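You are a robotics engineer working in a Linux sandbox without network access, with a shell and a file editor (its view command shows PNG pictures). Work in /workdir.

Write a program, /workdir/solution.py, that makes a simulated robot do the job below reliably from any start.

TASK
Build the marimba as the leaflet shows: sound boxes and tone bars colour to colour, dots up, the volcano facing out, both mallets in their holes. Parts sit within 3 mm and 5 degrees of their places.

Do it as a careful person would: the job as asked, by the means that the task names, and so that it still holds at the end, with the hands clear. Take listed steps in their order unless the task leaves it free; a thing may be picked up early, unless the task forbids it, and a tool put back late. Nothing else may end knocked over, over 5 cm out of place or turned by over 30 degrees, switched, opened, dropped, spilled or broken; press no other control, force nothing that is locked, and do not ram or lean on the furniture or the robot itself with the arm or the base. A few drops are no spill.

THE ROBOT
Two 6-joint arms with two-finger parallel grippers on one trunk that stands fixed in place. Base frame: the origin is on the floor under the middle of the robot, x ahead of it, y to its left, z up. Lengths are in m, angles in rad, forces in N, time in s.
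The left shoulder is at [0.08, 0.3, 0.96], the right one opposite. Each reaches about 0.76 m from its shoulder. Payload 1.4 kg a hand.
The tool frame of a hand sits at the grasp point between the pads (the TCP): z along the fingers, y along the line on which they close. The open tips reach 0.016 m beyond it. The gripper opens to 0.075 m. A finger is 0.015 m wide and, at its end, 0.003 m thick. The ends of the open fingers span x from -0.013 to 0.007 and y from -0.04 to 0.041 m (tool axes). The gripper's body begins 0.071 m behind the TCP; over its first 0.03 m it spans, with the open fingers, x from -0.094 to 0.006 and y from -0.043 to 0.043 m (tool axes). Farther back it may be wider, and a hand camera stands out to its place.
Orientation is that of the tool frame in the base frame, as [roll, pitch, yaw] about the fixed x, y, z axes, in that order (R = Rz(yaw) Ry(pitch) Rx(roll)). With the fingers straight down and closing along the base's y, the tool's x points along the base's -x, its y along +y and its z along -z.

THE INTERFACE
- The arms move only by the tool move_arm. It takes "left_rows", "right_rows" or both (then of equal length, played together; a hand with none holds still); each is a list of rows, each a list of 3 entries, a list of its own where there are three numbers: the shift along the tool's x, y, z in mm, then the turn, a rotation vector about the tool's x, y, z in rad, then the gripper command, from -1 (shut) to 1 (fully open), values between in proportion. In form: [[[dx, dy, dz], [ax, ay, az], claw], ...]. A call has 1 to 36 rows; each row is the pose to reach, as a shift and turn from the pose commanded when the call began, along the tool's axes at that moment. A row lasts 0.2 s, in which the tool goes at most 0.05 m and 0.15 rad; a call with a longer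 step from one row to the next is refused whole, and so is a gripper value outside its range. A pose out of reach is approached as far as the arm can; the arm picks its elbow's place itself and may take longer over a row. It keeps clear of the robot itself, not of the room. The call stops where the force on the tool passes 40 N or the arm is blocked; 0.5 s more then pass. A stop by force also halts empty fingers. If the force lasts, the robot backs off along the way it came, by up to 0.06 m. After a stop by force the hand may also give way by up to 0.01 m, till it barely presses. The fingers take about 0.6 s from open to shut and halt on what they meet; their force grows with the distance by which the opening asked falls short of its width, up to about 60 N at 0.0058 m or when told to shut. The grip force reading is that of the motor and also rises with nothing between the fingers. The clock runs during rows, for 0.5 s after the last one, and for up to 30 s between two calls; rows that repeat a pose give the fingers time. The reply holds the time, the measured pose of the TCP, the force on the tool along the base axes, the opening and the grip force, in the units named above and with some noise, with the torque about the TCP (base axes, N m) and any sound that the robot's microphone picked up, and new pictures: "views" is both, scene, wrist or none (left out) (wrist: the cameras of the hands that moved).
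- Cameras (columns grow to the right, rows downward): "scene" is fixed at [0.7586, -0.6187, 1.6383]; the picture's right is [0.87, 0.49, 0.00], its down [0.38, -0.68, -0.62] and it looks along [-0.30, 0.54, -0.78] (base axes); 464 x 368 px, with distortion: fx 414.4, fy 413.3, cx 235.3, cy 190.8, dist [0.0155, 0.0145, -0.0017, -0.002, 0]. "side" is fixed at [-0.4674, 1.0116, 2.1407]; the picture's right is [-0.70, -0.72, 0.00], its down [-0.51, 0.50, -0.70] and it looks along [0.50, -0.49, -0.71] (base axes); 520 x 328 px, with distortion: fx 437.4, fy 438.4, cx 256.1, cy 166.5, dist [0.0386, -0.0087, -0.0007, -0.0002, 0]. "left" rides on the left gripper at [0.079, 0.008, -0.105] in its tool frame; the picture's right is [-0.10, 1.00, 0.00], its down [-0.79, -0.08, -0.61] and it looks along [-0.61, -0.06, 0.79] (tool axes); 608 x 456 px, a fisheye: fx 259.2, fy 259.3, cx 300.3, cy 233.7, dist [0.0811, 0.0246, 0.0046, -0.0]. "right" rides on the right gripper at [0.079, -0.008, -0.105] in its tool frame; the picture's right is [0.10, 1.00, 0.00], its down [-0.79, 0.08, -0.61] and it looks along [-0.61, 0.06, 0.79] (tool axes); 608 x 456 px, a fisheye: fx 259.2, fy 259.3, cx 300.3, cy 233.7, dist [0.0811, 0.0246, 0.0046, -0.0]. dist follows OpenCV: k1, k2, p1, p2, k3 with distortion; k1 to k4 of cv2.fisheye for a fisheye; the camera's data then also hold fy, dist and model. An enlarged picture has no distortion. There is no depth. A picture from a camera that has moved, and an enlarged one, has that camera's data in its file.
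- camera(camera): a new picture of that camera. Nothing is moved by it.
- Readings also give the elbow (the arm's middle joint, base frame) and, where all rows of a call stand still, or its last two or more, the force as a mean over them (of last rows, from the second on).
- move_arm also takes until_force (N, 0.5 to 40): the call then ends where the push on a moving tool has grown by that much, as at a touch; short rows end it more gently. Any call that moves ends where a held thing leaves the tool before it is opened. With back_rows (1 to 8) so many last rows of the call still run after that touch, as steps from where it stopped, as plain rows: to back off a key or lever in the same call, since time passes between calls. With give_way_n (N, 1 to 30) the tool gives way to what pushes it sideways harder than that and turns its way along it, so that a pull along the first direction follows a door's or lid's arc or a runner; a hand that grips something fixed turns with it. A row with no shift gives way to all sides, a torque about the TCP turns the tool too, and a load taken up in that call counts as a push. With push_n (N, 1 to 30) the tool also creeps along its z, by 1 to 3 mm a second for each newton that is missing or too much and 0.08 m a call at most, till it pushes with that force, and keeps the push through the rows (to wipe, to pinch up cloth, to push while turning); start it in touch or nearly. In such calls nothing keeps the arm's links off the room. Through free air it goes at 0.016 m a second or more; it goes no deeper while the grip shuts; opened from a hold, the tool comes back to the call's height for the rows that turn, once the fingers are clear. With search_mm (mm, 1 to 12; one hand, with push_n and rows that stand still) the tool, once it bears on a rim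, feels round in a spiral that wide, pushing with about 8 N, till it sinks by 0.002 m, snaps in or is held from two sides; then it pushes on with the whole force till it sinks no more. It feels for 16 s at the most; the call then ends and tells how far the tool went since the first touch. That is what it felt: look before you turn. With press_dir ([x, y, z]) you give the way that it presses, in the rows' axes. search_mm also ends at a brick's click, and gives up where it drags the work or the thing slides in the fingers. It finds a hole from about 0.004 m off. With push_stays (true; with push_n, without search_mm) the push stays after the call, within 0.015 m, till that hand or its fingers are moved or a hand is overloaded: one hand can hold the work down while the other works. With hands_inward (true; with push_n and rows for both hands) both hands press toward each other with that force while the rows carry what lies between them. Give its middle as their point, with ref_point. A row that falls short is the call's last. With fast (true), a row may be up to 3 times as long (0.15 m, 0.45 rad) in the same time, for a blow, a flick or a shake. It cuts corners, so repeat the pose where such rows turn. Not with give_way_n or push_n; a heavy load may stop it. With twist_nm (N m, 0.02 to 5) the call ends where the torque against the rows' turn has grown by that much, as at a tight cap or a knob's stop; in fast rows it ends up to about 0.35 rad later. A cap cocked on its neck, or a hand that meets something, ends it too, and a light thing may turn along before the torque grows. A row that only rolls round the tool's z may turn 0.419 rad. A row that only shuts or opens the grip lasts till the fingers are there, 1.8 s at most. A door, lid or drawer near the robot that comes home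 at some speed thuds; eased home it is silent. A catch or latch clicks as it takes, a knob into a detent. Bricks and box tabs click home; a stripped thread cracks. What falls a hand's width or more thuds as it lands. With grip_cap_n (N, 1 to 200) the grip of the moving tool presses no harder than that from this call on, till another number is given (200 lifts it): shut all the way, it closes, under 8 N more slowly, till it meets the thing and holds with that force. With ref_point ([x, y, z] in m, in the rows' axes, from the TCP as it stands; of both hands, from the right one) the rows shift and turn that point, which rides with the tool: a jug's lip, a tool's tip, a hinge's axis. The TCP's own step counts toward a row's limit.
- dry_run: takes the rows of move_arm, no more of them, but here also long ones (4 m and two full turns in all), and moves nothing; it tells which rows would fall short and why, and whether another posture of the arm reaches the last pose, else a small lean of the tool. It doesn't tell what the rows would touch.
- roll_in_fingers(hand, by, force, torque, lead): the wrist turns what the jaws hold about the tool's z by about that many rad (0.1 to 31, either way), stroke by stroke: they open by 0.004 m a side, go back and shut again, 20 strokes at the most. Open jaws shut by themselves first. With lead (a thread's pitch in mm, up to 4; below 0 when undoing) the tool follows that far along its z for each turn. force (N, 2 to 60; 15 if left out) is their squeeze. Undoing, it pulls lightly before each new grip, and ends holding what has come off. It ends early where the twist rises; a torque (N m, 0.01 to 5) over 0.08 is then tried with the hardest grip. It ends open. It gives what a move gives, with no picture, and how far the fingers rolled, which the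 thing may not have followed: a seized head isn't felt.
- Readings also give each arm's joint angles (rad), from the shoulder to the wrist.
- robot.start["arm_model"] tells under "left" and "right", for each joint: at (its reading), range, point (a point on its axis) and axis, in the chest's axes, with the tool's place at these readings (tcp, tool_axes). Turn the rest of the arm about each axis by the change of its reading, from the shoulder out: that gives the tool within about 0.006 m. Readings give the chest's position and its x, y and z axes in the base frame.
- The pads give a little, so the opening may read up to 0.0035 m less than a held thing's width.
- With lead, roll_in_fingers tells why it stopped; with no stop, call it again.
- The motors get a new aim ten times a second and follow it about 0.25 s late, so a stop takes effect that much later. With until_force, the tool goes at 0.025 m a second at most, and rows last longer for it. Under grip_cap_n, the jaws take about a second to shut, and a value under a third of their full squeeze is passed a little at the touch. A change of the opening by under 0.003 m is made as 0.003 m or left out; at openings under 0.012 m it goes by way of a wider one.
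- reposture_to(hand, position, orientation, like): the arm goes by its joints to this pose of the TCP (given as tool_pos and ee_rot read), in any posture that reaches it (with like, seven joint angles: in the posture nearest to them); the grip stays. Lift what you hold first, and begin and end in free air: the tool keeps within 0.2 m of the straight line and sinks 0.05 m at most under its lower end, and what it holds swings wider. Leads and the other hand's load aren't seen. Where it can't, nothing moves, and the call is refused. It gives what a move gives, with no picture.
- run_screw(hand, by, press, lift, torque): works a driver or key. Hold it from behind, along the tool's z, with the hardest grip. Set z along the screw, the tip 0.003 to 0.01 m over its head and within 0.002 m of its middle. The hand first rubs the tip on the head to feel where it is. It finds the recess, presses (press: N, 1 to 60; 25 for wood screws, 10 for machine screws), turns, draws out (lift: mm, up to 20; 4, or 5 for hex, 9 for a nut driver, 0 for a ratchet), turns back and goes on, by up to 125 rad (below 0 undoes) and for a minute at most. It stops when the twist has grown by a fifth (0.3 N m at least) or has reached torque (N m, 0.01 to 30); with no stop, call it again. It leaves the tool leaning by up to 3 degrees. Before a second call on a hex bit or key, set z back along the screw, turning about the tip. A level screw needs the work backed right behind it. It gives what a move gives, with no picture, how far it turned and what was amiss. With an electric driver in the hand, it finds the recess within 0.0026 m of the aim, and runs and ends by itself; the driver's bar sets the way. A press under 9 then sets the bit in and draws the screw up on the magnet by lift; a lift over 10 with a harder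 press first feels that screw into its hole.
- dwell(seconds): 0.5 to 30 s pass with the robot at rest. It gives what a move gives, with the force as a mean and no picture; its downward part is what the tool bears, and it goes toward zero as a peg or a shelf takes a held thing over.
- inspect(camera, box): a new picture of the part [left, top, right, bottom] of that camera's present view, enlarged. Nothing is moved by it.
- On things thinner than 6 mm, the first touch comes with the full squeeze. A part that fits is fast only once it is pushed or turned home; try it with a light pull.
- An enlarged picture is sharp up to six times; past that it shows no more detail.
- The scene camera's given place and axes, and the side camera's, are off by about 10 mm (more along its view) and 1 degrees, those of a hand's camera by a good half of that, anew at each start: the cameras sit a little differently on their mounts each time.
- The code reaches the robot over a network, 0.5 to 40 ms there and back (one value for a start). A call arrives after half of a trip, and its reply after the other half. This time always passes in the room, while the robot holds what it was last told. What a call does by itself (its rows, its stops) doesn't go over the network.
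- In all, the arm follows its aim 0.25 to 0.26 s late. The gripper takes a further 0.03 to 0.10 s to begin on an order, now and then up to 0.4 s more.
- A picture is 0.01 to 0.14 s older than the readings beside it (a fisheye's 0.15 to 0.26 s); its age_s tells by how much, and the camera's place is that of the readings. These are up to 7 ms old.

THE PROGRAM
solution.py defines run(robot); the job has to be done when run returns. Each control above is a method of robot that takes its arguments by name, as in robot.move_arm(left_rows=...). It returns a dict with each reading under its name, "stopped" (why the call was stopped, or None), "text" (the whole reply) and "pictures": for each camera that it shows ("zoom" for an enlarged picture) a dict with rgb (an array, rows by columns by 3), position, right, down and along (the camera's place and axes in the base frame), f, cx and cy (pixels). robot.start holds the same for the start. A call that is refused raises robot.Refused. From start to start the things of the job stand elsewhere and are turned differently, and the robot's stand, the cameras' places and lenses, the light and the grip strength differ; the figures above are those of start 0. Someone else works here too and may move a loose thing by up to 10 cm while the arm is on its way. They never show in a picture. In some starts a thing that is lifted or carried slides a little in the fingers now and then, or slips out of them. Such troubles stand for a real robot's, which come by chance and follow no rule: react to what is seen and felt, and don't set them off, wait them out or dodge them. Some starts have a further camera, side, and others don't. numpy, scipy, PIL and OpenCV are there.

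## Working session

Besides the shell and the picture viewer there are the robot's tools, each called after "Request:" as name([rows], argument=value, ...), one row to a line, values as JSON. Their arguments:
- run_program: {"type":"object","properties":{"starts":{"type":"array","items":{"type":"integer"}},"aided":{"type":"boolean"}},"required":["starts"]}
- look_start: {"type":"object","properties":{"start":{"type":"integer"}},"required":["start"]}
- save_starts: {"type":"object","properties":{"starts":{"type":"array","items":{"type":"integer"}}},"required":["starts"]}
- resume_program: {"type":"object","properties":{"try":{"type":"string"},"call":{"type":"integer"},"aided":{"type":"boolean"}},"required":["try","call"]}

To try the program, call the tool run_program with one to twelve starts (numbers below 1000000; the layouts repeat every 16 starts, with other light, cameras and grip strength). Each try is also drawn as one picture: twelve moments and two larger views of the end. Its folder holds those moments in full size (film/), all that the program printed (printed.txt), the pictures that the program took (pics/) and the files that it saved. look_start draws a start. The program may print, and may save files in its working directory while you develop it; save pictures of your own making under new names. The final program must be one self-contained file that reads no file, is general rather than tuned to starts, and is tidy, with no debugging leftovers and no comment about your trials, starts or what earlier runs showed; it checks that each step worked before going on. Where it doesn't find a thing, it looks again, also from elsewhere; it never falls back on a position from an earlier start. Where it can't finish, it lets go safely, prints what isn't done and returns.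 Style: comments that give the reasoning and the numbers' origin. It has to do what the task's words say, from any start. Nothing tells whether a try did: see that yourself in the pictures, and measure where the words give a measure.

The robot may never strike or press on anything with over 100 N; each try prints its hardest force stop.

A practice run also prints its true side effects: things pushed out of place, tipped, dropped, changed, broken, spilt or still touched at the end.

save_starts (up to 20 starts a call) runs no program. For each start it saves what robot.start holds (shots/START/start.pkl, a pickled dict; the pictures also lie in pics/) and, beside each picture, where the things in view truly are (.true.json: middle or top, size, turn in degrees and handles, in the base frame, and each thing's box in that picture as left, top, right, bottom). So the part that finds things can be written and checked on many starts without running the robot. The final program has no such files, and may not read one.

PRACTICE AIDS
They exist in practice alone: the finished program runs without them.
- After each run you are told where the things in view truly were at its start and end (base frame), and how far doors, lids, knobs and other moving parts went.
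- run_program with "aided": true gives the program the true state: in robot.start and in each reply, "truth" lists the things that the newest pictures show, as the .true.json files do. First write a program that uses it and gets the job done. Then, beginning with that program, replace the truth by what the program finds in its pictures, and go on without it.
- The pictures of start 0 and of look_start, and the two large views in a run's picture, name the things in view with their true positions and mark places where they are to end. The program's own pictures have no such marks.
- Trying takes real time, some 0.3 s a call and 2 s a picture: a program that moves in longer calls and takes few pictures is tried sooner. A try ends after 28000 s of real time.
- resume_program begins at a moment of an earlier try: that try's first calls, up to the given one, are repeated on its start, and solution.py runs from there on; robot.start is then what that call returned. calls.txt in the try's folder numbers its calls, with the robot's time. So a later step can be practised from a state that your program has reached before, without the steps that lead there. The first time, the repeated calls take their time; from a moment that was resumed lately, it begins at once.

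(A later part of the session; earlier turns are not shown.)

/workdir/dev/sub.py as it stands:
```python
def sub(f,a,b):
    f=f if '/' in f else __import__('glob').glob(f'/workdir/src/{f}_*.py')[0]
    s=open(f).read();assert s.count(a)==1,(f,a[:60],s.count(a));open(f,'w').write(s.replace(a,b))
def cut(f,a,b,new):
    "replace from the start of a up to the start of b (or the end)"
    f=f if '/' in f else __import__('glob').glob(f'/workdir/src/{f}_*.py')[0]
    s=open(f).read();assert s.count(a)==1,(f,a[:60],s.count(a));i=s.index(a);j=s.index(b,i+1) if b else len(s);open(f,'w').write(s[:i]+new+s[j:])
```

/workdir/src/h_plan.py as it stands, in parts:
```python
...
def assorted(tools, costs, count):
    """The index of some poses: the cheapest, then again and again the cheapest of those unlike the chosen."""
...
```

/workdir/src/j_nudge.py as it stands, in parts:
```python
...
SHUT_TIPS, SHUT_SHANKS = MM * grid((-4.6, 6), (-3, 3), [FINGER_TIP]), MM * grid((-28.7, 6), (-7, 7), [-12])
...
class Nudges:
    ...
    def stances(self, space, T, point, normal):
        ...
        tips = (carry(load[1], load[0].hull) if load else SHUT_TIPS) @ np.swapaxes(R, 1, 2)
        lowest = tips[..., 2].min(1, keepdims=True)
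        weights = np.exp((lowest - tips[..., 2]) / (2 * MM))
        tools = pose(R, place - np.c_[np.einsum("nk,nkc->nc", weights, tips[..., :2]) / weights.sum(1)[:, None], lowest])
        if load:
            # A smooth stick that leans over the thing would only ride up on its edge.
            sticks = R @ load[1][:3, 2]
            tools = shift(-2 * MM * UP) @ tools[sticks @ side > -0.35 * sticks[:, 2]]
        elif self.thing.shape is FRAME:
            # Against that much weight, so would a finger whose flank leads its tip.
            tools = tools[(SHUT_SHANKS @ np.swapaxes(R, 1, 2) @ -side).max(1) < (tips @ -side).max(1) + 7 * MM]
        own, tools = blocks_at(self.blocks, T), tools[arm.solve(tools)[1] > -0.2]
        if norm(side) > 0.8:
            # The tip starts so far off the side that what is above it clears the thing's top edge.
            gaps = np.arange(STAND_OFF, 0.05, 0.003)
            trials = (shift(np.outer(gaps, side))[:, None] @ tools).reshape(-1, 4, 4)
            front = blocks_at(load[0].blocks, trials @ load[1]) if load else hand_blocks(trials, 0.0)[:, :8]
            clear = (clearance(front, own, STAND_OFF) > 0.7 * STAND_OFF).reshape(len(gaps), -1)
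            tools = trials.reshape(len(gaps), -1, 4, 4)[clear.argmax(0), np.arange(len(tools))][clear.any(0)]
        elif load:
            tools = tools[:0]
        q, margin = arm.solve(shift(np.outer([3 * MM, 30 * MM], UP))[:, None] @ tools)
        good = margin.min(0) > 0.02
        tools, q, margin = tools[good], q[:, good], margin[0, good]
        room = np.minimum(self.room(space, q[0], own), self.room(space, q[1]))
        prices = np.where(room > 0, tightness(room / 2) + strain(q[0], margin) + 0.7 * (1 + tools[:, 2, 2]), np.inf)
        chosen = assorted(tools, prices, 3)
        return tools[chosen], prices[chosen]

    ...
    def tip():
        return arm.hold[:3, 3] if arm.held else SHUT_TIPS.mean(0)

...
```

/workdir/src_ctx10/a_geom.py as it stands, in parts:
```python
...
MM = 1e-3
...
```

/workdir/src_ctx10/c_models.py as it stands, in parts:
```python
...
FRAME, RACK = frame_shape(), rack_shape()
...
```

```bash
cd /workdir; cat src/i_hands.py
```

```text
# ======================================================================================
# What the hands do: take a part, and put it somewhere
# ======================================================================================

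# How much wider than a part the jaws may be to take it, and to let it go.
TAKING_SLACKS, LEAVING_SLACKS = MM * np.array([5, 8, 12, 18]), MM * np.array([4, 6, 9, 12])
FINGERTIPS = MM * np.array([[0, -15, 9], [0, 15, 9]])
EMPTY_JAWS = 3 * MM        # the thinnest parts are 8 mm, and the pads give by up to 3.5 mm
HOVER, LEANS = 6 * MM, np.array([0, -0.15, 0.15, -0.3, 0.3])


def tool_of(stop):
    return stop.pose @ stop.grasp.T[0] @ stop.grasp.lean[0]


def along(way, distance):
    return shift(way.direction * distance)


def leans_at(shape, T):
    """Only what lies loose can turn into line with leaning jaws; in a slot it would wedge."""
    return LEANS if spot(T, shape.middle)[2] < LYING else LEANS[:1]


def stops_to_take(world, arm, thing, grasps, other=None):
    space = world.space(arm, [thing], other)
    return Stops(space, thing.shape, thing.T[None], grasps, TAKING_SLACKS, lifts=not world.holder(thing))


def take(world, thing, stop):
    TRACE('do', 'rake', thing, stop)
    world.park(world.other(stop.arm))
    stop = reach_round(world, thing, stop)
    arm, way = stop.arm, stop.loaded_way
    arm.glide(along(way, way.length) @ tool_of(stop), 0.012)
    # With a part's own weight the hand stays behind by 10 mm at most.
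    if way.length - (arm.tool - tool_of(stop))[:3, 3] @ way.direction > 20 * MM:
        arm.glide(tool_of(stop))
        let_go(arm, stop, stop.pose, 4 * MM)
        world.suspects.add(thing.name)
        raise Setback(f"the {thing.name} is stuck")
    check_hold(world, arm)


def let_go(arm, stop, T, doubt):
    """Open the jaws and leave by the stop's way; the part should come to rest at T."""
    arm.grip(stop.opening)
    arm.held.T, arm.held.doubt, arm.held = T, doubt, None
    arm.glide(along(stop.empty_way, stop.empty_way.length) @ arm.tool, 0.01)


def reach_round(world, thing, stop):
    """Come in by the stop's way, looking afresh at each halt, and close the jaws."""
    arm, way, world.attempt = stop.arm, stop.empty_way, (thing, stop.grasp.T[0])
    world.travel(arm, arm.solve(along(way, way.length) @ tool_of(stop))[0], stop.opening)
    world.look(arm, [thing])
    planned, stop = stop, stops_to_take(world, arm, thing, stop.grasp).best()
    if not stop or thing.away_from(planned.pose) > 15 * MM:
        world.attempt = None
        raise Setback(f"from close by the {thing.name} lies otherwise")
    if stop.empty_way.direction @ way.direction < 0.99:
        world.travel(arm, arm.solve(along(stop.empty_way, stop.empty_way.length) @ tool_of(stop))[0], stop.opening)
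    way = stop.empty_way
    top, hover = along(way, way.length) @ tool_of(stop), along(way, min(way.narrow + HOVER, way.length))
    try:
        if gap(arm.tool, hover @ tool_of(stop))[0] > 15 * MM:
            arm.glide(hover @ tool_of(stop), opening=stop.opening)
            world.look(arm, [thing])
            stop = stop._replace(pose=thing.T)
        tool = tool_of(stop)
        if stop.room < 0.7 * ROOMY or world.space(arm).brink(thing.centre) > 0.5:
            feel_in(world, thing, stop)
        else:
            arm.settle(along(way, (arm.tool - tool)[:3, 3] @ way.direction) @ tool, FINGERTIPS, 2 * MM, way.direction)
            arm.glide(tool, opening=stop.opening)
        miss = arm.settle(tool, FINGERTIPS, 1.5 * MM, tries=2)
        TRACE('reached', arm, thing, stop, miss)
        if miss > 5 * MM:
            raise Setback(f"the fingers don't get round the {thing.name}")
        close_on(world, arm, thing, stop)
    except Setback:
        thing.doubt = 4 * MM
        world.suspects.add(thing.name)
        arm.grip(stop.opening)
        arm.glide(top)
        raise
    return stop


def feel_in(world, thing, stop):
    """Enter a tight or risky place: the jaws as wide as there is room for at the part's top, by a finely steered dip
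    and then by short steps. A finger that lands on something holds the hand back; pressed on, it would sweep aside."""
    arm, way, tool, width = stop.arm, stop.empty_way, tool_of(stop), stop.grasp.width[0]
    backs = np.arange(0, way.length, MM)
    narrow_hands = hand_blocks(shift(np.outer(backs, way.direction)) @ tool, width - 4 * MM)
    left = max(backs[(clearance(narrow_hands, solid([thing]), MM) > 0).argmax()] - HOVER, 0)
    entry, openings = along(way, left) @ tool, np.minimum(stop.opening + MM * np.arange(0, 17, 4), FULL_OPENING)
    rooms = world.space(arm, [thing]).room(np.tile(arm.solve(entry)[0], (len(openings), 1)), openings)
    arm.glide(arm.before_dip(entry, FINGERTIPS, 2 * HOVER, way.direction),
              opening=openings[np.minimum(rooms + MM, (openings - width) / 2).argmax()])
    arm.line_up(entry, FINGERTIPS, 2 * HOVER, way.direction)
    miss = arm.dip(entry, FINGERTIPS, way=way.direction)
    TRACE('dipped', round(miss * 1000, 1), round((arm.opening - width) * 1000), round((stop.opening - width) * 1000), round(left * 1000))
    if miss > 4.5 * MM:
        raise Setback(f"a finger has landed on or beside the {thing.name}")
    if arm.opening > stop.opening:
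        arm.send([arm.aim], stop.opening)
    for back in np.linspace(left, 0, int(np.ceil(left / 0.012)) + 1)[1:]:
        arm.glide(along(way, back) @ tool, 0.004)
        TRACE('stepped', (inv(along(way, back) @ tool) @ arm.tool)[:3, 3] * 1000)
        if gap(arm.tool, along(way, back) @ tool)[0] > 7 * MM:
            raise Setback(f"the fingers don't get round the {thing.name}")


def close_on(world, arm, thing, stop):
    """The pads bring the part into line, so it can differ from the plan only in their plane.
    They give a little, and a part that has yet to turn into line reads wider."""
    width, leaning = stop.grasp.width[0], gap(np.eye(4), stop.grasp.lean[0])[1]
    off = twist_between(np.eye(4), inv(arm.tool) @ tool_of(stop)) * [1, 0, 1, 0, 1, 0]
    arm.grip(0)
    TRACE('closed', arm, thing, width)
    if not -4 * MM < arm.width - width < 2.5 * MM + 0.03 * leaning:
        raise Setback(f"the jaws don't hold the {thing.name} as planned")
    world.other(arm).held = None if world.holder(thing) else world.other(arm).held
    arm.held, arm.hold, thing.doubt = thing, twist_pose(off) @ inv(stop.grasp.T[0]), 2 * MM
    arm.carry_along()
    world.seated.discard(thing.name)


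def check_hold(world, arm, also=(), close_up=None):
    if arm.width < EMPTY_JAWS:
        raise Setback(f"the {arm.held.name} slipped out of the fingers")
    world.look(arm, [arm.held, *also], close_up)


def present_grasp(arm):
    return Grasps(inv(arm.hold)[None], [arm.width + 1.5 * MM], [0.0])


Berth = collections.namedtuple("Berth", "poses drops entry")


def berth_of(name):
    """Where a part may be let go, in the frame's axes: at its seat or so little above that it only slides home.
    `entry` is how far above the seat it enters what guides it."""
    turns = np.array([0, np.pi])
    if name in BOX_NAMES:
        entry, drops = box_length(BOX_NAMES.index(name)) - 20, np.array([3, 8, 15, 24, 34])
    elif name in BAR_NAMES:
        entry, drops = PIN_TOP - RAIL, np.array([2, 6, 10])
    elif name in MALLET_NAMES:
        entry, drops, turns = DECK - MALLET_FOOT, np.array([4, 16, 30]), np.arange(0, 360, 20) * DEG
    else:
        entry, drops, turns = DECK - SILL, np.array([3, 12, 24]), np.zeros(1)
    drop, turn = grid(drops * MM, turns).T
    return Berth(shift(np.outer(drop, UP)) @ SEATS[name] @ pose(rz(turn)), drop, entry * MM)


def stops_to_put(world, arm, thing, grasps, other=None):
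    space, berth = world.space(arm, [thing], other), berth_of(thing.name)
    return Stops(space, thing.shape, world["frame"].T @ berth.poses, grasps, LEAVING_SLACKS, berth.drops / 0.02)


def put(world, arm):
    """Bring the held part over its seat, line it up by sight, lower it and let go."""
    thing, frame, berth, world.attempt = arm.held, world["frame"], berth_of(arm.held.name), (arm.held, inv(arm.hold))
    world.park(world.other(arm))

    def plan():
        stop = stops_to_put(world, arm, thing, present_grasp(arm)).best()
        if not stop:
            raise Setback(f"the {thing.name} can't be put in as it lies in the hand")
        chosen = np.abs(frame.T @ berth.poses - stop.pose).sum((1, 2)).argmin()
        return stop, berth.poses[chosen], berth.entry - berth.drops[chosen]

    def tool_over(height):
        return shift(height * UP) @ frame.T @ goal @ inv(arm.hold)

    stop, goal, entry = plan()
    world.travel(arm, arm.solve(tool_over(stop.loaded_way.length))[0])
    check_hold(world, arm, [frame])
    stop, goal, entry = plan()
    if gap(arm.tool, tool_over(stop.loaded_way.length))[0] > 20 * MM:
        world.travel(arm, arm.solve(tool_over(stop.loaded_way.length))[0])
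    corners = carry(goal, thing.shape.hull)
    foot = thing.shape.hull[corners[:, 2] < corners[:, 2].min() + 0.5 * MM]
    foot = foot.mean(0) + 0.6 * (foot - foot.mean(0))
    for attempt in range(4):
        arm.glide(tool_over(entry + HOVER + 2 * MM))
        for _ in range(3):
            check_hold(world, arm, [frame], spot(thing.T, foot.mean(0)))
            before, miss = arm.tool, arm.line_up(tool_over(entry), carry(arm.hold, foot), HOVER)
            TRACE('lined', arm, thing, miss, gap(arm.tool, before)[0])
            if gap(arm.tool, before)[0] < 1.5 * MM:
                break
        arm.dip(tool_over(entry), carry(arm.hold, foot), min(entry, 1.3 * HOVER))
        arm.glide(tool_over(0))
        hold = arm.hold
        try:
            check_hold(world, arm, [frame], thing.centre)
        except Setback:
            # Deep in the frame little of a part shows. If it is found unmoved once lifted again, it was only hidden.
            if "frame" in world.suspects or arm.width < EMPTY_JAWS:
                raise
            arm.hold = hold
            arm.carry_along()
            world.suspects.discard(thing.name)
            if not attempt:
                continue
        off = carry(inv(frame.T) @ thing.T, foot) - carry(goal, foot)
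        TRACE('lowered', arm, thing, off)
        if off[:, 2].max() < min(entry / 2, 12 * MM) and norm(off[:, :2]).max() < 5 * MM:
            break
    else:
        arm.glide(tool_over(stop.loaded_way.length))
        raise Setback(f"the {thing.name} won't go in")
    let_go(arm, stop, shift(-(berth.entry - entry) * UP) @ frame.T @ goal, 2 * MM)
    frame.doubt = MM
    world.look(arm, [thing, frame], thing.centre)
    TRACE('put', thing, frame.T @ SEATS[thing.name])
    if not world.is_home(thing.name):
        raise Setback(f"the {thing.name} hasn't gone home")
    world.seated.add(thing.name)


def lay_down(world, arm):
    """Lay the held part where the table is clear and it is easy to take again: on its flattest side, a bar dot up."""
    thing, shape, grasp, space = arm.held, arm.held.shape, present_grasp(arm), world.space(arm, other=HOME)
    world.park(world.other(arm))
    lying = np.array([Rotation.align_vectors([-UP], [side])[0].as_matrix() for side in shape.sides])
    places = grid(np.arange(space.edge + 0.09, 0.62, 0.03), -arm.side * np.arange(0, 0.58, 0.03), [0])
    poses = pose((rz(np.arange(12) * 30 * DEG)[:, None] @ lying).reshape(-1, 3, 3), places[:, None]).reshape(-1, 4, 4)
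    poses = poses @ shift(-shape.middle)
    poses[:, 2, 3] += TABLE_TOP - carry(poses, shape.hull)[..., 2].min(1)
    poses = poses[arm.solve(shift(0.02 * UP) @ poses @ grasp.T)[1] > 0]
    room, (x, y, z) = clearance(blocks_at(shape.blocks, poses), space.fixed, 0.05), spot(poses, shape.middle).T
    prices = (5 * (1 - room / 0.05) ** 2 + np.hypot(x - 0.4, np.abs(y) - 0.4) / 0.2 + (z - TABLE_TOP) / 0.004
              + (shape in BARS) * 2 * (1 - poses[:, 2, 2]))
    for drop in MM * np.array([2, 12, 25, 45]):
        stop = Stops(space, shape, shift(drop * UP) @ poses[room > 0.01], grasp, TAKING_SLACKS, prices[room > 0.01]).best()
        if stop:
            break
    else:
        raise Setback(f"there is no room to lay the {thing.name} down")
    world.travel(arm, arm.solve(along(stop.loaded_way, stop.loaded_way.length) @ tool_of(stop))[0])
    arm.glide(tool_of(stop))
    let_go(arm, stop, shift(-drop * UP) @ stop.pose, 4 * MM + drop / 4)
    world.look(arm, [thing], thing.centre)


# ---- from hand to hand

Meeting = collections.namedtuple("Meeting", "giver q grasp cost")


@functools.cache
def offers(side):
    """Poses of the tool that an arm holds with ease in the space over the table that both arms reach."""
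    rng, count = np.random.default_rng(0), 60000
    T = pose(Rotation.random(count, rng).as_matrix(), rng.uniform((0.25, -0.14, 0.88), (0.5, 0.14, 1.1), (count, 3)))
    q = joints_for(side, T)
    return T[(np.minimum(q - LOWEST, HIGHEST - q).min(-1) > 0.1) & (T[:, 2, 2] < 0)]


def crowding(grasp, others):
    """A price for how near two hands, their jaws a little open, come to each other on one part."""
    room = clearance(hand_blocks(others.T, others.width + 14 * MM), hand_blocks(grasp.T[0], grasp.width[0] + 10 * MM),
                     0.016, PADS[:HAND_BLOCKS])
    return np.where(room > 4 * MM, 2 * (1 - room / 0.016) ** 2, np.inf)


def meeting(world, giver, thing, given, taken):
    """Where an arm can hold out a part so that the other can take it, and both can draw back; low, in case it drops."""
    arms, tools = (giver, world.other(giver)), offers(giver.side)
    tools = np.array([tools, tools @ inv(given.T[0]) @ taken.T[0]])
    tools = tools[:, (arms[1].solve(tools[1])[1] > 0.04) & (tools[1, :, 2, 2] < 0.05)]
    solved = [arm.solve(np.array([own, own @ shift((0, 0, -0.05)), shift(0.025 * UP) @ own])) for arm, own in zip(arms, tools)]
    cost = (tools[0, :, 2, 3] - 0.88) / 0.2 + sum(np.where(margin.min(0) > 0.03, strain(q, margin).mean(0), np.inf) for q, margin in solved)
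    order = np.argsort(cost)[:min(np.isfinite(cost).sum(), 60)]
    if not len(order):
        return None
    (q, p), widths = (q[:2, order] for q, _ in solved), (given.width[0] + 10 * MM, taken.width[0] + 14 * MM)
    spaces = [world.space(arm, [thing], HOME) for arm in arms]
    room = [space.room(k, width, 0.03) for space, own, width in zip(spaces, (q, p), widths) for k in own]
    room.append(spaces[0].load_room(q[0], (thing.shape, inv(given.T[0]))) * 2)
    blocks = [arm_blocks(arm, own[0], width) for arm, own, width in zip(arms, (q, p), widths)]
    room += [clearance(own[:, HAND_BLOCKS:], other, 0.03, PADS[HAND_BLOCKS:]) for own, other in (blocks, blocks[::-1])]
    room = np.min(room, 0)
    cost = np.where(room > 0.012, cost[order] + (1 - room / 0.03) ** 2, np.inf)
    return Meeting(giver, q[0, cost.argmin()], taken, cost.min()) if np.isfinite(cost.min()) else None


def hand_over(world, plan):
    giver, taker, thing = plan.giver, world.other(plan.giver), plan.giver.held
    world.attempt = thing, plan.grasp.T[0]
    world.park(taker)
    world.travel(giver, plan.q)
    check_hold(world, giver)
    stop, opening = stops_to_take(world, taker, thing, plan.grasp).best(), giver.width + 12 * MM
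    if not stop:
        raise Setback(f"the {taker.name} hand can't get at the {thing.name}")
    thing.doubt = 3 * MM
    reach_round(world, thing, stop)
    giver.grip(opening)
    way = world.space(giver, [thing]).way_out(giver.tool, opening, also=solid([thing]))
    giver.glide(along(way, way.length) @ giver.tool if way else giver.tool @ shift((0, 0, -0.04)), 0.01)
    world.park(giver)
    check_hold(world, taker)
```

```bash
cd /workdir; cat src/k_task.py
```

```text
# ======================================================================================
# The job
# ======================================================================================

# The leaflet's steps after the frame. Within a step the order is free.
STEPS = [BOX_NAMES[:4], BOX_NAMES[4:], ["panel"], BAR_NAMES[:4], BAR_NAMES[4:], MALLET_NAMES]
HANDOVER_PRICE, EASY_TAKING, FAIR_TAKING, FAIR_PRICE, EASY_NUDGE = 1.5, 2.8, 4.5, 9, 12
# A build takes about 60 steps. Far beyond that, or after the same setback many times, it is given up.
MOST_STEPS, MOST_REPEATS = 220, 8

# How a part gets to its seat: the stop at which it is taken (None if it is in hand), and the handovers on the way.
Plan = collections.namedtuple("Plan", "cost start meetings")


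def usable_grasps(world, thing):
    grasps = grasps_of(thing.shape)
    return Grasps(grasps.T, grasps.width, grasps.cost + world.shunning(thing, grasps.T))


def takings(world, arm, thing):
    return stops_to_take(world, arm, thing, usable_grasps(world, thing).leaning(leans_at(thing.shape, thing.T)), HOME)


def joined(stops):
    return Grasps(*(np.concatenate([getattr(stop.grasp, column) for stop in stops]) for column in ("T", "width", "cost", "number")))


def plan_for(world, thing):
    """The cheapest way to the seat: in one grasp, or from hand to hand once or twice. None if there is none."""
    holder, grasps = world.holder(thing), usable_grasps(world, thing)
    takes = {} if holder else {arm: takings(world, arm, thing) for arm in world.arms.values()}
    if not holder and not any(takes.values()):
        return None
    puts = {arm: stops_to_put(world, arm, thing, grasps, HOME) for arm in world.arms.values()}
    plans = [Plan(np.inf, None, [])]
    if holder:
        held = present_grasp(holder)
        stop = stops_to_put(world, holder, thing, held, HOME).best()
        plans += [Plan(stop.cost + world.shunning(thing, held.T)[0], None, [])] if stop else []
    for arm, take_at in takes.items():
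        both, i, j = np.intersect1d(take_at.grasps.number, puts[arm].grasps.number, return_indices=True)
        for k in assorted(grasps.T[both], take_at.cost[i] + puts[arm].cost[j] - grasps.cost[both], 20):
            if take_at[i[k]] and puts[arm][j[k]]:
                plans.append(Plan(take_at[i[k]].cost + puts[arm][j[k]].cost - grasps.cost[both[k]], take_at[i[k]], []))
    best = min(plans, key=lambda plan: plan.cost)
    if best.cost < HANDOVER_PRICE + 1:
        return best
    firsts = ([(holder, None, held, 0)] if holder else
              [(arm, stop, stop.grasp, stop.cost) for arm, stops in takes.items() for stop in stops.some(12)])
    lasts = {arm: stops.some(24) for arm, stops in puts.items()}
    middles, chains = grasps[assorted(grasps.T, grasps.cost, 90)], []
    onward = {arm: np.array([crowding(stop.grasp, middles) + stop.cost for stop in stops]) for arm, stops in lasts.items()}
    for arm, start, grasp, cost in firsts:
        stops = lasts[world.other(arm)]
        for stop, price in zip(stops, crowding(grasp, joined(stops)) if stops else ()):
            chains.append((cost + HANDOVER_PRICE + price + stop.cost, arm, start, [grasp, stop.grasp]))
        if lasts[arm]:
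            prices = cost + 2 * HANDOVER_PRICE + crowding(grasp, middles) + middles.cost + onward[arm]
            chains += [(prices[last, k], arm, start, [grasp, middles[[k]], lasts[arm][last].grasp])
                       for last, k in zip(*np.nonzero(prices <= np.sort(prices, None)[:60].max()))]
    known = {}
    for cost, arm, start, chain_ in sorted(chains, key=lambda entry: entry[0]):
        if cost + 0.6 >= best.cost or len(known) > (25 if np.isfinite(best.cost) else 150):
            break
        meetings = []
        for giver, given, taken in zip((arm, world.other(arm)), chain_, chain_[1:]):
            key = giver.name, given.number[0], taken.number[0], given is not chain_[0]
            if all(meetings) and key not in known:
                known[key] = meeting(world, giver, thing, given, taken)
            meetings.append(known.get(key))
        if all(meetings) and cost + sum(each.cost for each in meetings) < best.cost:
            best = Plan(cost + sum(each.cost for each in meetings), start, meetings)
    return best if np.isfinite(best.cost) else None


def best_taking(world, thing):
    stops = [takings(world, arm, thing).best() for arm in world.arms.values()]
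    return min(filter(None, stops), key=lambda stop: stop.cost, default=None)


def taking_price(world, thing):
    stop = best_taking(world, thing)
    return stop.cost if stop else np.inf


def seating_price(world, thing):
    stops = [stops_to_put(world, arm, thing, grasps_of(thing.shape), HOME).best() for arm in world.arms.values()]
    return min((stop.cost for stop in stops if stop), default=np.inf)


def do_best(options, dearest=np.inf):
    """Carry out the cheapest of some (price, action) if it is cheap enough; gives whether it was."""
    price, action = min(options, key=lambda option: option[0])
    TRACE('options', [round(option[0], 1) for option in options])
    if price < dearest:
        action()
    return price < dearest


class Job:
    def __init__(self, robot):
        self.world, self.first_poses = World(robot), {}

    def due(self):
        """The parts that are still to be fitted in the earliest step that has any."""
        return next(filter(None, ([name for name in step if name not in self.world.seated] for step in STEPS)), [])

    def strayed(self, thing, poses):
        """How far furniture is from where it was first seen, as a share of the 5 cm or 30 degrees allowed."""
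        first = self.first_poses.setdefault(thing.name, thing.T)
        turn = (poses @ inv(first))[..., :2, 0]
        return np.maximum(norm(spot(poses, thing.shape.middle) - spot(first, thing.shape.middle)) / 0.05,
                          np.abs(np.arctan2(turn[..., 1], turn[..., 0])) / (30 * DEG))

    def nudging(self, thing, aim, rounds, loads=None):
        """The price of nudging a thing, and a function that makes the first stroke."""
        price, plan = Nudges(self.world, thing, loads or dict.fromkeys(self.world.arms.values())).first(aim, rounds)
        return price, lambda: nudge(self.world, thing, plan)

    def set_aside(self, thing):
        stop = best_taking(self.world, thing)
        if stop:
            TRACE('do', 'aside', thing, stop)
            take(self.world, thing, stop)
            lay_down(self.world, stop.arm)
        return bool(stop)

    # ---- ways to help a part that can't be fitted as matters stand

    def freeing(self, thing, lead=None):
        """What to nudge so that a part becomes clearly easier to take, and the aim of that.
        It is the part itself, or the stand that it is in, unless something in the way is named."""
        world, limit = self.world, taking_price(self.world, thing) - 1.5
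        if lead:
            prices, lure = hindrance_prices(world, lead, thing), out_of_line(lead, thing) if lead.shape is FRAME else no_lure
        else:
            lead = world["stand"] if "stand" in world.things and thing in world.group(world["stand"]) else thing
            prices, lure = grasp_prices(world, lead, thing.shape, thing.T[None], TAKING_SLACKS), ways_to_the_open(world, lead)

        def rough(poses):
            found = prices(poses)
            return np.where(found < limit, found, np.inf)

        def exact():
            price = taking_price(world, thing)
            return price if price < limit else np.inf

        def toll(poses):
            """Furniture that is moved far has to be moved back."""
            return 0 if lead is thing else np.clip(2 * self.strayed(lead, poses) - 1.4, 0, None) ** 0.5 * 2

        return lead, Aim(lambda poses: rough(poses) + toll(poses), lambda: exact() + toll(lead.T), lure)

    def bring_seat_near(self, thing):
        world, frame, place = self.world, self.world["frame"], SEATS[thing.name][:3, 3]
        limit = seating_price(world, thing) - 1.5
        if limit < 2:
            return False
        prices = grasp_prices(world, frame, thing.shape, frame.T @ berth_of(thing.name).poses[[0, 1, -2, -1]], LEAVING_SLACKS)
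        return do_best([self.nudging(frame, Aim(prices, lambda: seating_price(world, thing),
                                                lambda poses: shoulder_distance(spot(poses, place))), 3)])

    def clear_round(self, thing):
        """Take away a part that lies on it or hinders the grasp."""
        world = self.world
        near = [other for other in world.scene if other.name in PARTS and other is not thing and other.name not in world.seated
                and other.shape is not MALLET and distance(other, thing, 0.07) < 0.07]
        now, *freed = [grasp_prices(world, thing, thing.shape, thing.T[None], TAKING_SLACKS, without)(thing.T[None])[0]
                       for without in [[]] + [[other] for other in near]]
        on_top = [other.centre[2] > thing.centre[2] + 5 * MM and distance(other, thing, 4 * MM) < 4 * MM and lain_down(other) is None
                  for other in near]
        return any((freed[k] < min(now - 1, 3) or on_top[k]) and self.set_aside(near[k]) for k in np.argsort(freed))

    def pushing_away(self, name, thing, surcharge):
        """The option of sliding the rack or the frame away from a part."""
        lead = self.world.things.get(name)
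        if not lead or thing in self.world.group(lead) or distance(thing, lead, 0.2) > (0.19 if name == "frame" else 0.06):
            return []
        price, action = self.nudging(*self.freeing(thing, lead), 3)
        return [(price + surcharge, action)]

    def raking(self, lead, aim):
        """The options of fetching a mallet as a rake. It is held by its head and bent toward the camera by
        about 40 degrees: so its stick can go steeply down behind the frame while the hand lies far over."""
        world, options = self.world, []
        mallets = [world[name] for name in MALLET_NAMES if name in world.things and name not in [*self.due(), *world.seated]]
        for arm, mallet in itertools.product(world.arms.values(), mallets):
            grasps = usable_grasps(world, mallet)
            x, _, z = inv(grasps.T)[:, :3, 3].T
            stop = stops_to_take(world, arm, mallet, grasps[np.hypot(x - 0.12, z - 0.15) < 0.025], HOME).best()
            if stop and shoulder_distance(mallet.centre) > norm(mallet.centre[:2] - (0.06, -0.3 * arm.side)) - MM:
                price = self.nudging(lead, aim, 5, {arm: (MALLET, inv(stop.grasp.T[0]))})[0]
                options.append((price + stop.cost + 6, functools.partial(take, world, mallet, stop)))
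        return options

    def make_way(self, things):
        """Do one thing toward one of some parts, if anything can be done. Plain remedies are taken at once;
        awkward ones are weighed against each other, and each that has been tried in vain gets dearer."""
        if any(self.bring_seat_near(thing) or self.clear_round(thing) for thing in things):
            return True
        aims = {}
        for thing in things:
            aims[thing] = self.freeing(thing)
            if do_best([self.nudging(*aims[thing], 4)], EASY_NUDGE):
                return True
        return any(do_best([self.nudging(*aims[thing], 12)] + self.raking(*aims[thing])
                           + self.pushing_away("rack", thing, 1.5) + self.pushing_away("frame", thing, 8)) for thing in things)

    # ---- the course of the work

    def go_on_with(self, arm, due):
        """The next move for a hand that holds something: a part that is due, a rake, or one that was in the way."""
        world, thing = self.world, arm.held
        plan = thing.name in due and plan_for(world, thing)
        if thing.shape is MALLET and thing.name not in due and any(
                taking_price(world, world[name]) > EASY_TAKING and do_best([self.nudging(*self.freeing(world[name]), 5, {arm: arm.load})])
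                for name in due):
            return
        TRACE('do', 'held', arm.held, plan)
        if not plan:
            lay_down(world, arm)
        elif plan.meetings:
            hand_over(world, plan.meetings[0])
        else:
            put(world, arm)

    def put_back(self, name):
        """Nudge the rack or the stand back if it has strayed."""
        thing = self.world.things.get(name)
        if not thing or self.strayed(thing, thing.T) < 0.8:
            return False
        aim = Aim(lambda poses: np.where(self.strayed(thing, poses) < 0.6, 2 * self.strayed(thing, poses), np.inf), lambda: 0.0,
                  lambda poses: 0.1 * self.strayed(thing, poses))
        return do_best([self.nudging(thing, aim, 6)])

    def step(self):
        """One move toward the goal, chosen afresh from how things stand. Gives False when nothing is left to do."""
        world, due = self.world, [name for name in self.due() if name in self.world.things]
        for arm in world.arms.values():
            if arm.held:
                self.go_on_with(arm, due)
                return True
        if any(world.seated >= set(served) and self.put_back(name) for name, served in (("rack", BOX_NAMES), ("stand", ["panel"]))):
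            return True
        plans = {}
        for name in due:
            plans[name] = plan_for(world, world[name])
            if plans[name] and (plans[name].cost < FAIR_PRICE or plans[name].start.cost < FAIR_TAKING):
                break
        else:
            if self.make_way([world[name] for name in due]):
                return True
        if not any(plans.values()):
            if due and not any(self.set_aside(world[name]) for name in due):
                raise Setback(f"the {due[0]} can't be reached")
            return bool(due)
        name = min(filter(plans.get, plans), key=lambda name: plans[name].cost)
        TRACE('do', 'take', world[name], plans[name])
        take(world, world[name], plans[name].start)
        return True

    def recover(self):
        """After a setback: remember what failed, and settle what the hands still hold."""
        world = self.world
        world.failures += [world.attempt] if world.attempt else []
        world.attempt = None
        for arm in world.arms.values():
            if arm.held:
                arm.grip(0)
                if arm.width < EMPTY_JAWS:
                    world.lose(arm)
            world.back_out(arm)
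            if arm.held and arm.held.name in world.suspects and not world.find_in_hand(arm):
                lay_down(world, arm)

    def work(self):
        """Step after step, each from what is known by then. Looking round waits while a part is on its way
        to its seat, unless the frame is in doubt; a part that was sought in vain waits till it is needed.
        It is done when a last look finds every part in its seat."""
        world, setbacks, upset = self.world, collections.Counter(), False
        for _ in range(MOST_STEPS):
            try:
                TRACE('step', self)
                if upset:
                    self.recover()
                upset, world.attempt = False, None
                due, unseen = set(self.due()), PARTS.keys() - world.things.keys()
                busy = any(arm.held and arm.held.name in due for arm in world.arms.values())
                doubts = [name for name in world.suspects if not world.holder(world.things.get(name, self))]
                if "frame" not in world.things:
                    world.take_stock(world.survey())
                elif "frame" in doubts or doubts and not busy:
                    world.review()
                elif not busy and (unseen - world.missed or due and due <= unseen):
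                    world.review(everywhere=True)
                elif not self.step() and world.all_home():
                    return
            except Setback as setback:
                print(f"Setback: {setback}.")
                TRACE('setback', setback)
                setbacks[str(setback)] += 1
                upset = True
                if setbacks[str(setback)] == MOST_REPEATS:
                    return

    def wind_up(self):
        """Empty the hands, take them clear and tell what is left."""
        for arm in self.world.arms.values():
            for action in (lambda: arm.held and lay_down(self.world, arm), lambda: self.world.park(arm)):
                try:
                    action()
                except Setback as setback:
                    print(f"Setback: {setback}.")
        left = [name for name in SEATS if name not in self.world.seated]
        print("Not fitted: " + ", ".join(left) + "." if left else "The marimba is built.")


def run(robot):
    job = Job(robot)
    job.work()
    job.wind_up()
```

```bash
cd /workdir; export OMP_NUM_THREADS=1; PYTHONPATH=dev python - <<'E'
from sub import *
sub('j','''        elif self.thing.shape is FRAME:
            # Against that much weight, so would a finger whose flank leads its tip.
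            tools = tools[(SHUT_SHANKS @ np.swapaxes(R, 1, 2) @ -side).max(1) < (tips @ -side).max(1) + 7 * MM]
''','')
sub('j','''        chosen = assorted(tools, prices, 3)
''','''        if self.thing.shape is FRAME:
            # Against that much weight a finger whose flank leads its tip may ride up, too.
            ahead = -side @ tools[:, :3, :3]
            prices += 5 * ((ahead @ SHUT_SHANKS.T).max(1) > (ahead @ SHUT_TIPS.T).max(1) + 7 * MM)
        chosen = assorted(tools, prices, 3)
''')
E
cat dev/kinsim.py | head -80; (time python dev/kinsim.py 13) 2>&1 | tail -20
```

```text
"offline run of the job's logic with a perfect robot and no pictures"
from d2 import *
import traceback,re
V=os.environ.get('V');L=lib.__dict__;OUT=[];T0=time.time();ROWS=[0]
def tr(kind,*A):
    if kind=='do':
        what,t,p=A;n=t.name.replace(' box','B').replace(' bar','b').replace(' mallet','M')
        if what=='take': OUT.append(f'| {n} {p.start.arm.name[0].upper()}{p.cost:.1f}')
        elif what=='held': OUT.append('lay' if not p else 'H' if p.meetings else f'p{p.cost:.1f}')
        elif what=='rake':
            if not OUT[-1].startswith(('| '+n,'| ASIDE')): OUT.append(f'| RAKE {n} {p.arm.name[0].upper()}{p.cost:.1f}')
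        elif what=='back': OUT.append('| BACK')
        elif what=='aside': OUT.append(f'| ASIDE {n}')
        else: OUT.append(f'| {"drag" if p.press else "push"}{"*" if p.arm.held else ""} {n} {p.arm.name[0].upper()}({p.move[0]*1000:.0f},{p.move[1]*1000:.0f})')
    elif kind=='options': OUT.append(str(A[0]).replace('np.float64','').replace('(','').replace(')','').replace(' ',''))
    elif kind=='search' and V=='2' and (A[1]>4 or not np.isfinite(A[3])): OUT.append(f'<{A[0]} {A[1]} {A[3]} {A[4]}>{A[5]}>')
L['TRACE']=tr
def follow(s,path,opening=None,rest=1,force=0):
    s.__dict__.setdefault('trail',[]).extend(path);ROWS[0]+=len(path)+3.5;s.lash=np.zeros(6);m=path[-1]
    for _ in range(3): m=path[-1]-s.give(m,s.lash,s.errors)
    s.motors=m
    if opening is not None and not s.held: s.width=s.opening=float(opening)
    s.carry_along()
def grip(s,o): s.opening=s.width=o if o else s.want-1.5*MM
def haul(s,move,press,drag): s.follow([s.solve(shift(move)@s.tool)[0]]);return move
Arm.start_afresh=lambda s:0;Arm.send=lambda s,aims,o:grip(s,o);Arm.follow=follow;Arm.grip=grip;Arm.haul=haul;Arm.settle=lambda s,goal,*a,**k:(s.follow([s.solve(goal)[0]]) if len(a)<3 else 0,0)[1]
_close=close_on
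def close(w,arm,t,stop): arm.want=stop.grasp.width[0];_close(w,arm,t,stop)
L['close_on']=close
RNG=[None];NOISE=float(os.environ.get('NOISE',0))
_nudge=nudge
def noisy(w,t,plan):
    T0=t.T;_nudge(w,t,plan);g=w.group(t);rng=RNG[0];others=[o for o in w.scene if o not in g and not w.holder(o) and o.shape is not TABLE]
    loose=[o for o in others if o.name in PARTS and o.centre[2]<.77];firm=solid([o for o in others if o not in loose]);went=(t.centre-spot(T0,t.shape.middle))
    if NOISE:
        T1=t.T;own=blocks_at(solid(g),inv(T1));c1=clearance(blocks_at(own,T1[None]),firm,MM)[0];L_=norm(plan.move)*plan.follows
        for k in range(30):
            T=blend(T0,T1,rng.uniform(.35,1.2) if plan.press else rng.uniform(.75,1.05));c=spot(T,t.shape.middle)
            T=pose(rz(rng.normal()*.2*L_/t.shape.radius),c+np.append(rng.normal(0,(.05 if plan.press else .12)*L_,2),0))@shift(-c)@T
            if clearance(blocks_at(own,T[None]),firm,MM)[0]>min(c1,0)-MM: w.slide(t,T);break
    for o in loose:
        d=unit((o.centre-t.centre)*[1,1,0]) if t.name in PARTS else unit(went*[1,1,0]);n=0
        while distance(o,t,MM)<-1.5*MM and n<80 and abs(o.centre[2]-t.centre[2])<(.008 if t.shape in BOXES and o.shape in BOXES else 1): o.T=shift(2*MM*d)@o.T;n+=1
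    if t.centre[0]<w['table'].T[0,3]-.005: OUT.append('FELL')
L['nudge']=noisy
def look(s,arm,wanted=(),close_up=None): s.suspects.clear();return []
World.look=look;World.track=lambda *a:0;World.picture=lambda *a:0;World.close_ups=lambda *a:[]
def simulate(s):
    global T0
    RNG[0]=np.random.default_rng(int(NOISE));N=[0];HIST=[];OUT.clear();ROWS[0]=0;T0=time.time();w,_=restore(s,False);job=Job(w.robot);job.world=w
    for a in w.arms.values(): a.follow([HOME],.075)
    bad=0
    for k in range(110):
        if V and OUT[N[0]:]: print(f'{time.time()-T0:.0f}s',*OUT[N[0]:],flush=True);N[0]=len(OUT)
        HIST.append({n:t.T for n,t in w.things.items()});pickle.dump(HIST,open(f'/tmp/hist{s}.pkl','wb'))
        try:
            w.attempt=None
            if not job.step(): break
        except Setback as e:
            OUT.append(f'!!{e}');bad+=1
            if w.attempt: w.failures.append(w.attempt)
            if bad>4 or "can't be reached" in str(e): break
        except Exception: traceback.print_exc();break
    print(f'L{s} seated {len(w.seated)} {time.time()-T0:.0f}s sim {ROWS[0]*.2:.0f}s',re.sub(r'\| \w+ [LR][0-3]\.. (H )?p[01]\.. ?','.',' '.join(OUT)),flush=True);pickle.dump({n:t.T for n,t in w.things.items()},open(f'/tmp/end{s}.pkl','wb'));return job
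if __name__=='__main__':
    for s in map(int,sys.argv[1:]): simulate(s)
L13 seated 7 51s sim 396s .....[12.1] [inf] [9.0] | drag pinkB R(1,-68) [12.1] [inf] [5.9] | drag pinkB R(2,-128) | pinkB R5.6 H H p0.4 [12.1] [inf] [9.7,13.4,11.9,5.6,14.1] | push rack R(-38,-1) .[inf] [inf,inf,inf,inf] !!the purple box can't be reached

real	0m52.297s
user	0m52.029s
sys	0m0.228s
```

```bash
cd /workdir; sed -n 268,330p src/g_world.py; cat dev/d2.py
```

```text
                view.T = eye
                self.put_arms(view)
        votes = max(votes, key=lambda votes: sum(weight for weight, _ in votes))
        if not votes:
            raise Setback("the frame isn't in sight")
        mean = sum(weight * T for weight, T in votes)
        frame.T = flat_poses(*mean[:2, 3:] / mean[3, 3], [heading(mean)])[0]

    def by_frame_seen(self, views):
        return sorted(views, key=lambda view: -(~Edges(view, [self["frame"]], self.scene).plain).sum())

    def register(self, views):
        """Correct a fixed camera's pose (given to about 10 mm and 1 degree) by the frame's edges."""
        frame, freedom = self["frame"], Freedom(views, views[0].T, 0.012, 0.018)
        fit_roughly(views, [frame], self.scene, [freedom], 1500, 10)
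        fit(views, [frame], self.scene, [freedom])
        if match(views, frame, self.scene)[0] < GOOD_MATCH + 0.05:
            return []
        self.mounts[views[0].camera] = views[0].T
        return views

    def calibrate(self, arm, views):
        """Learn an arm's errors from its pictures of the frame, those that show the most of it first."""
        frame, left = self["frame"], self.by_frame_seen(views)
        for view in left + left:
            if view in left:
                freedoms = [self.freedom_of(view)]
                if norm(freedoms[0].basis[3:]).max() > 0.012:
                    fit_roughly([view], [frame], self.scene, freedoms, 1500, 10)
                fit([view], [frame], self.scene, freedoms)
                covariance = fit_finely([view], [frame], self.scene, freedoms, (3, 2))
                agreement, count = match([view], frame, self.scene)
                if agreement > GOOD_MATCH and count > 40:
                    arm.learn(freedoms[0].moved, covariance)
                    left.remove(view)
        if len(left) > len(views) - 3:
            raise Setback(f"the {arm.name} hand's camera can't be matched to the frame")
        for view in left:
            self.freedom_of(view)
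        return views

    def find_fingers(self, arm, view):
        """The fingers in a hand camera's picture tell how that camera sits on the hand."""
        freedom = self.freedom_of(view, on_hand=True)
        covariance = fit([view], view.riders[:2], self.scene, [freedom])
        TRACE('fingers', view, freedom.basis @ freedom.moved, [match([view], finger, self.scene) for finger in view.riders[:2]])
        if min(match([view], finger, self.scene)[0] for finger in view.riders[:2]) > GOOD_MATCH:
            arm.learn(freedom.moved, covariance)

    def find_furniture(self, views):
        """The table begins where the grey share of a line across the room rises most above that of all nearer lines."""
        evidence, xs = Evidence(views, self.scene), np.arange(0.14, 0.45, 0.005)
        points = grid(xs, np.arange(-0.55, 0.55, 0.01), [TABLE_TOP])
        votes = [evidence.read(chart, points.T, PAINT["table"], rivals=[PAINT["unknown"]])[:2] for chart in evidence.charts]
        line, gain = (np.concatenate(column) for column in zip(*votes))
        line = line * len(xs) // len(points)
        shares = 0.05 + np.bincount(line, gain >= 0, len(xs)) / np.maximum(np.bincount(line, None, len(xs)), 1)
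        TRACE('edge', np.round(100 * shares[:32] - 5).astype(int).tolist())
        self["table"].T[0, 3] = xs[2 + np.argmax([shares[k:k + 4].min() / shares[:k - 1].max() for k in range(2, len(xs) - 4)])]
        facing_robot = np.arange(-135, -44, 7.5) * DEG
        for name, shape, step, poses in (
                ("leaflet", LEAFLET, 0.015, flat_poses(np.arange(0.5, 0.95, 0.03), np.arange(-0.6, 0.6, 0.03), facing_robot)),
                ("rack", RACK, 0.01, flat_poses(np.arange(0.17, 0.6, 0.015), np.arange(-0.3, 0.3, 0.03), facing_robot))):
from lib import *
import lib
def world_from(s,pics=True):
    st,rec=survey(s)
    class Rb: start=st
    w=World(Rb);return w,[w.put_arms(View(r['pic'],r['cam'],r['arms'])) for r in rec if pics]
def report(w,s):
    t=truth(s);f=t['marimba frame'];F=pose(rz(f['yaw']*DEG),(*f['centre'][:2],.74))@shift((-.011,.002,0));G=F@inv(w['frame'].T);bad=[]
    for n,th in w.things.items():
        b=t.get(n.replace(' bar',' dotted tone bar').replace(' box',' sound box'))
        if b:
            T=G@th.T;e=norm(T[:3,3]-b['centre'])*1000;tl=np.degrees(np.arccos(np.clip(T[2,2],-1,1)))
            if e>5 or abs(tl-b['tilt'])>3.5: bad.append(f'{n} {e:.1f} tilt {tl:.0f}/{b["tilt"]}')
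    d=gap(F,w['frame'].T)
    return f"gauge {d[0]*1000:.0f}mm {d[1]/DEG:.1f}deg edge {w['table'].T[0,3]-w['frame'].T[0,3]:.3f} missing {[n for n in list(PARTS)+['rack','leaflet','stand'] if n not in w.things]} {bad}"
def dump(w,s,views): pickle.dump(({n:t.T for n,t in w.things.items()},{n:(a.errors,a.doubt) for n,a in w.arms.items()},w.gains,{v.f*1e6+v.raw[::50,::50].sum():v.T for v in views}),open(f'/workdir/data/w{s}.pkl','wb'))
SH=dict(frame=FRAME,rack=RACK,table=TABLE,leaflet=LEAFLET,stand=STAND,trunk=TRUNK,**{n:p[0] for n,p in PARTS.items()})
def restore(s,pics=True):
    T,E,G,V=pickle.load(open(f'/workdir/data/w{s}.pkl','rb'));w,views=world_from(s,pics);w.gains=G;keep=[]
    for n,a in w.arms.items(): a.errors,a.doubt=E[n]
    w.things={n:Thing(n,SH[n],t) for n,t in T.items()}
    for v in views:
        k=v.f*1e6+v.raw[::50,::50].sum()
        if k in V:
            w.put_arms(v);X=V[k]@inv(v.T);v.T=V[k];v.balance(G[v.camera]);keep.append(v)
            for r in v.riders: r.T=X@r.T
    return w,keep
def crops(w,views,names,n=4,size=300,grow=.03):
    rows=[]
    for name in names:
        t=w[name] if isinstance(name,str) else name;sc=[x for x in w.scene if x is not t]+[t];best=sorted(views,key=lambda v:-len(Edges(v,[t],sc,spacing=12)))[:n];row=[]
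        for v in best:
            c,z=v.project(t.centre);h=(t.shape.radius+grow)*v.f/z;k=size/2/h;im=overlay(v,[t],sc,scale=k,spacing=6/k)
            row.append(cv2.getRectSubPix(im,(size,size),tuple(map(float,c*k))))
        rows.append(np.hstack(row))
    return np.vstack(rows)
if __name__=='__main__':
    for s in map(int,sys.argv[1:]):
        t0=time.time()
        def tr(kind,*A):
            if kind!="part": print(kind,A[1]*1000,np.round(A[2],2).ravel());return
            c,n,g,a,t,l=A
            if len(sys.argv)<3 or (a<.6 or g<.8 or (l or 0)<0) and c>2: print(f'   {c} {n} {g:.2f} {a:.2f} {l or 0:.2f}',t.centre.round(3) if t.T is not None else '',f'{time.time()-t0:.0f}')
        lib.TRACE=tr
        w,v=world_from(s)
        try: v=w.take_stock(v)
        except Setback as e: print(s,e);continue
        print(s,len(v),f'{time.time()-t0:.0f}s',report(w,s),flush=True);dump(w,s,v)
```

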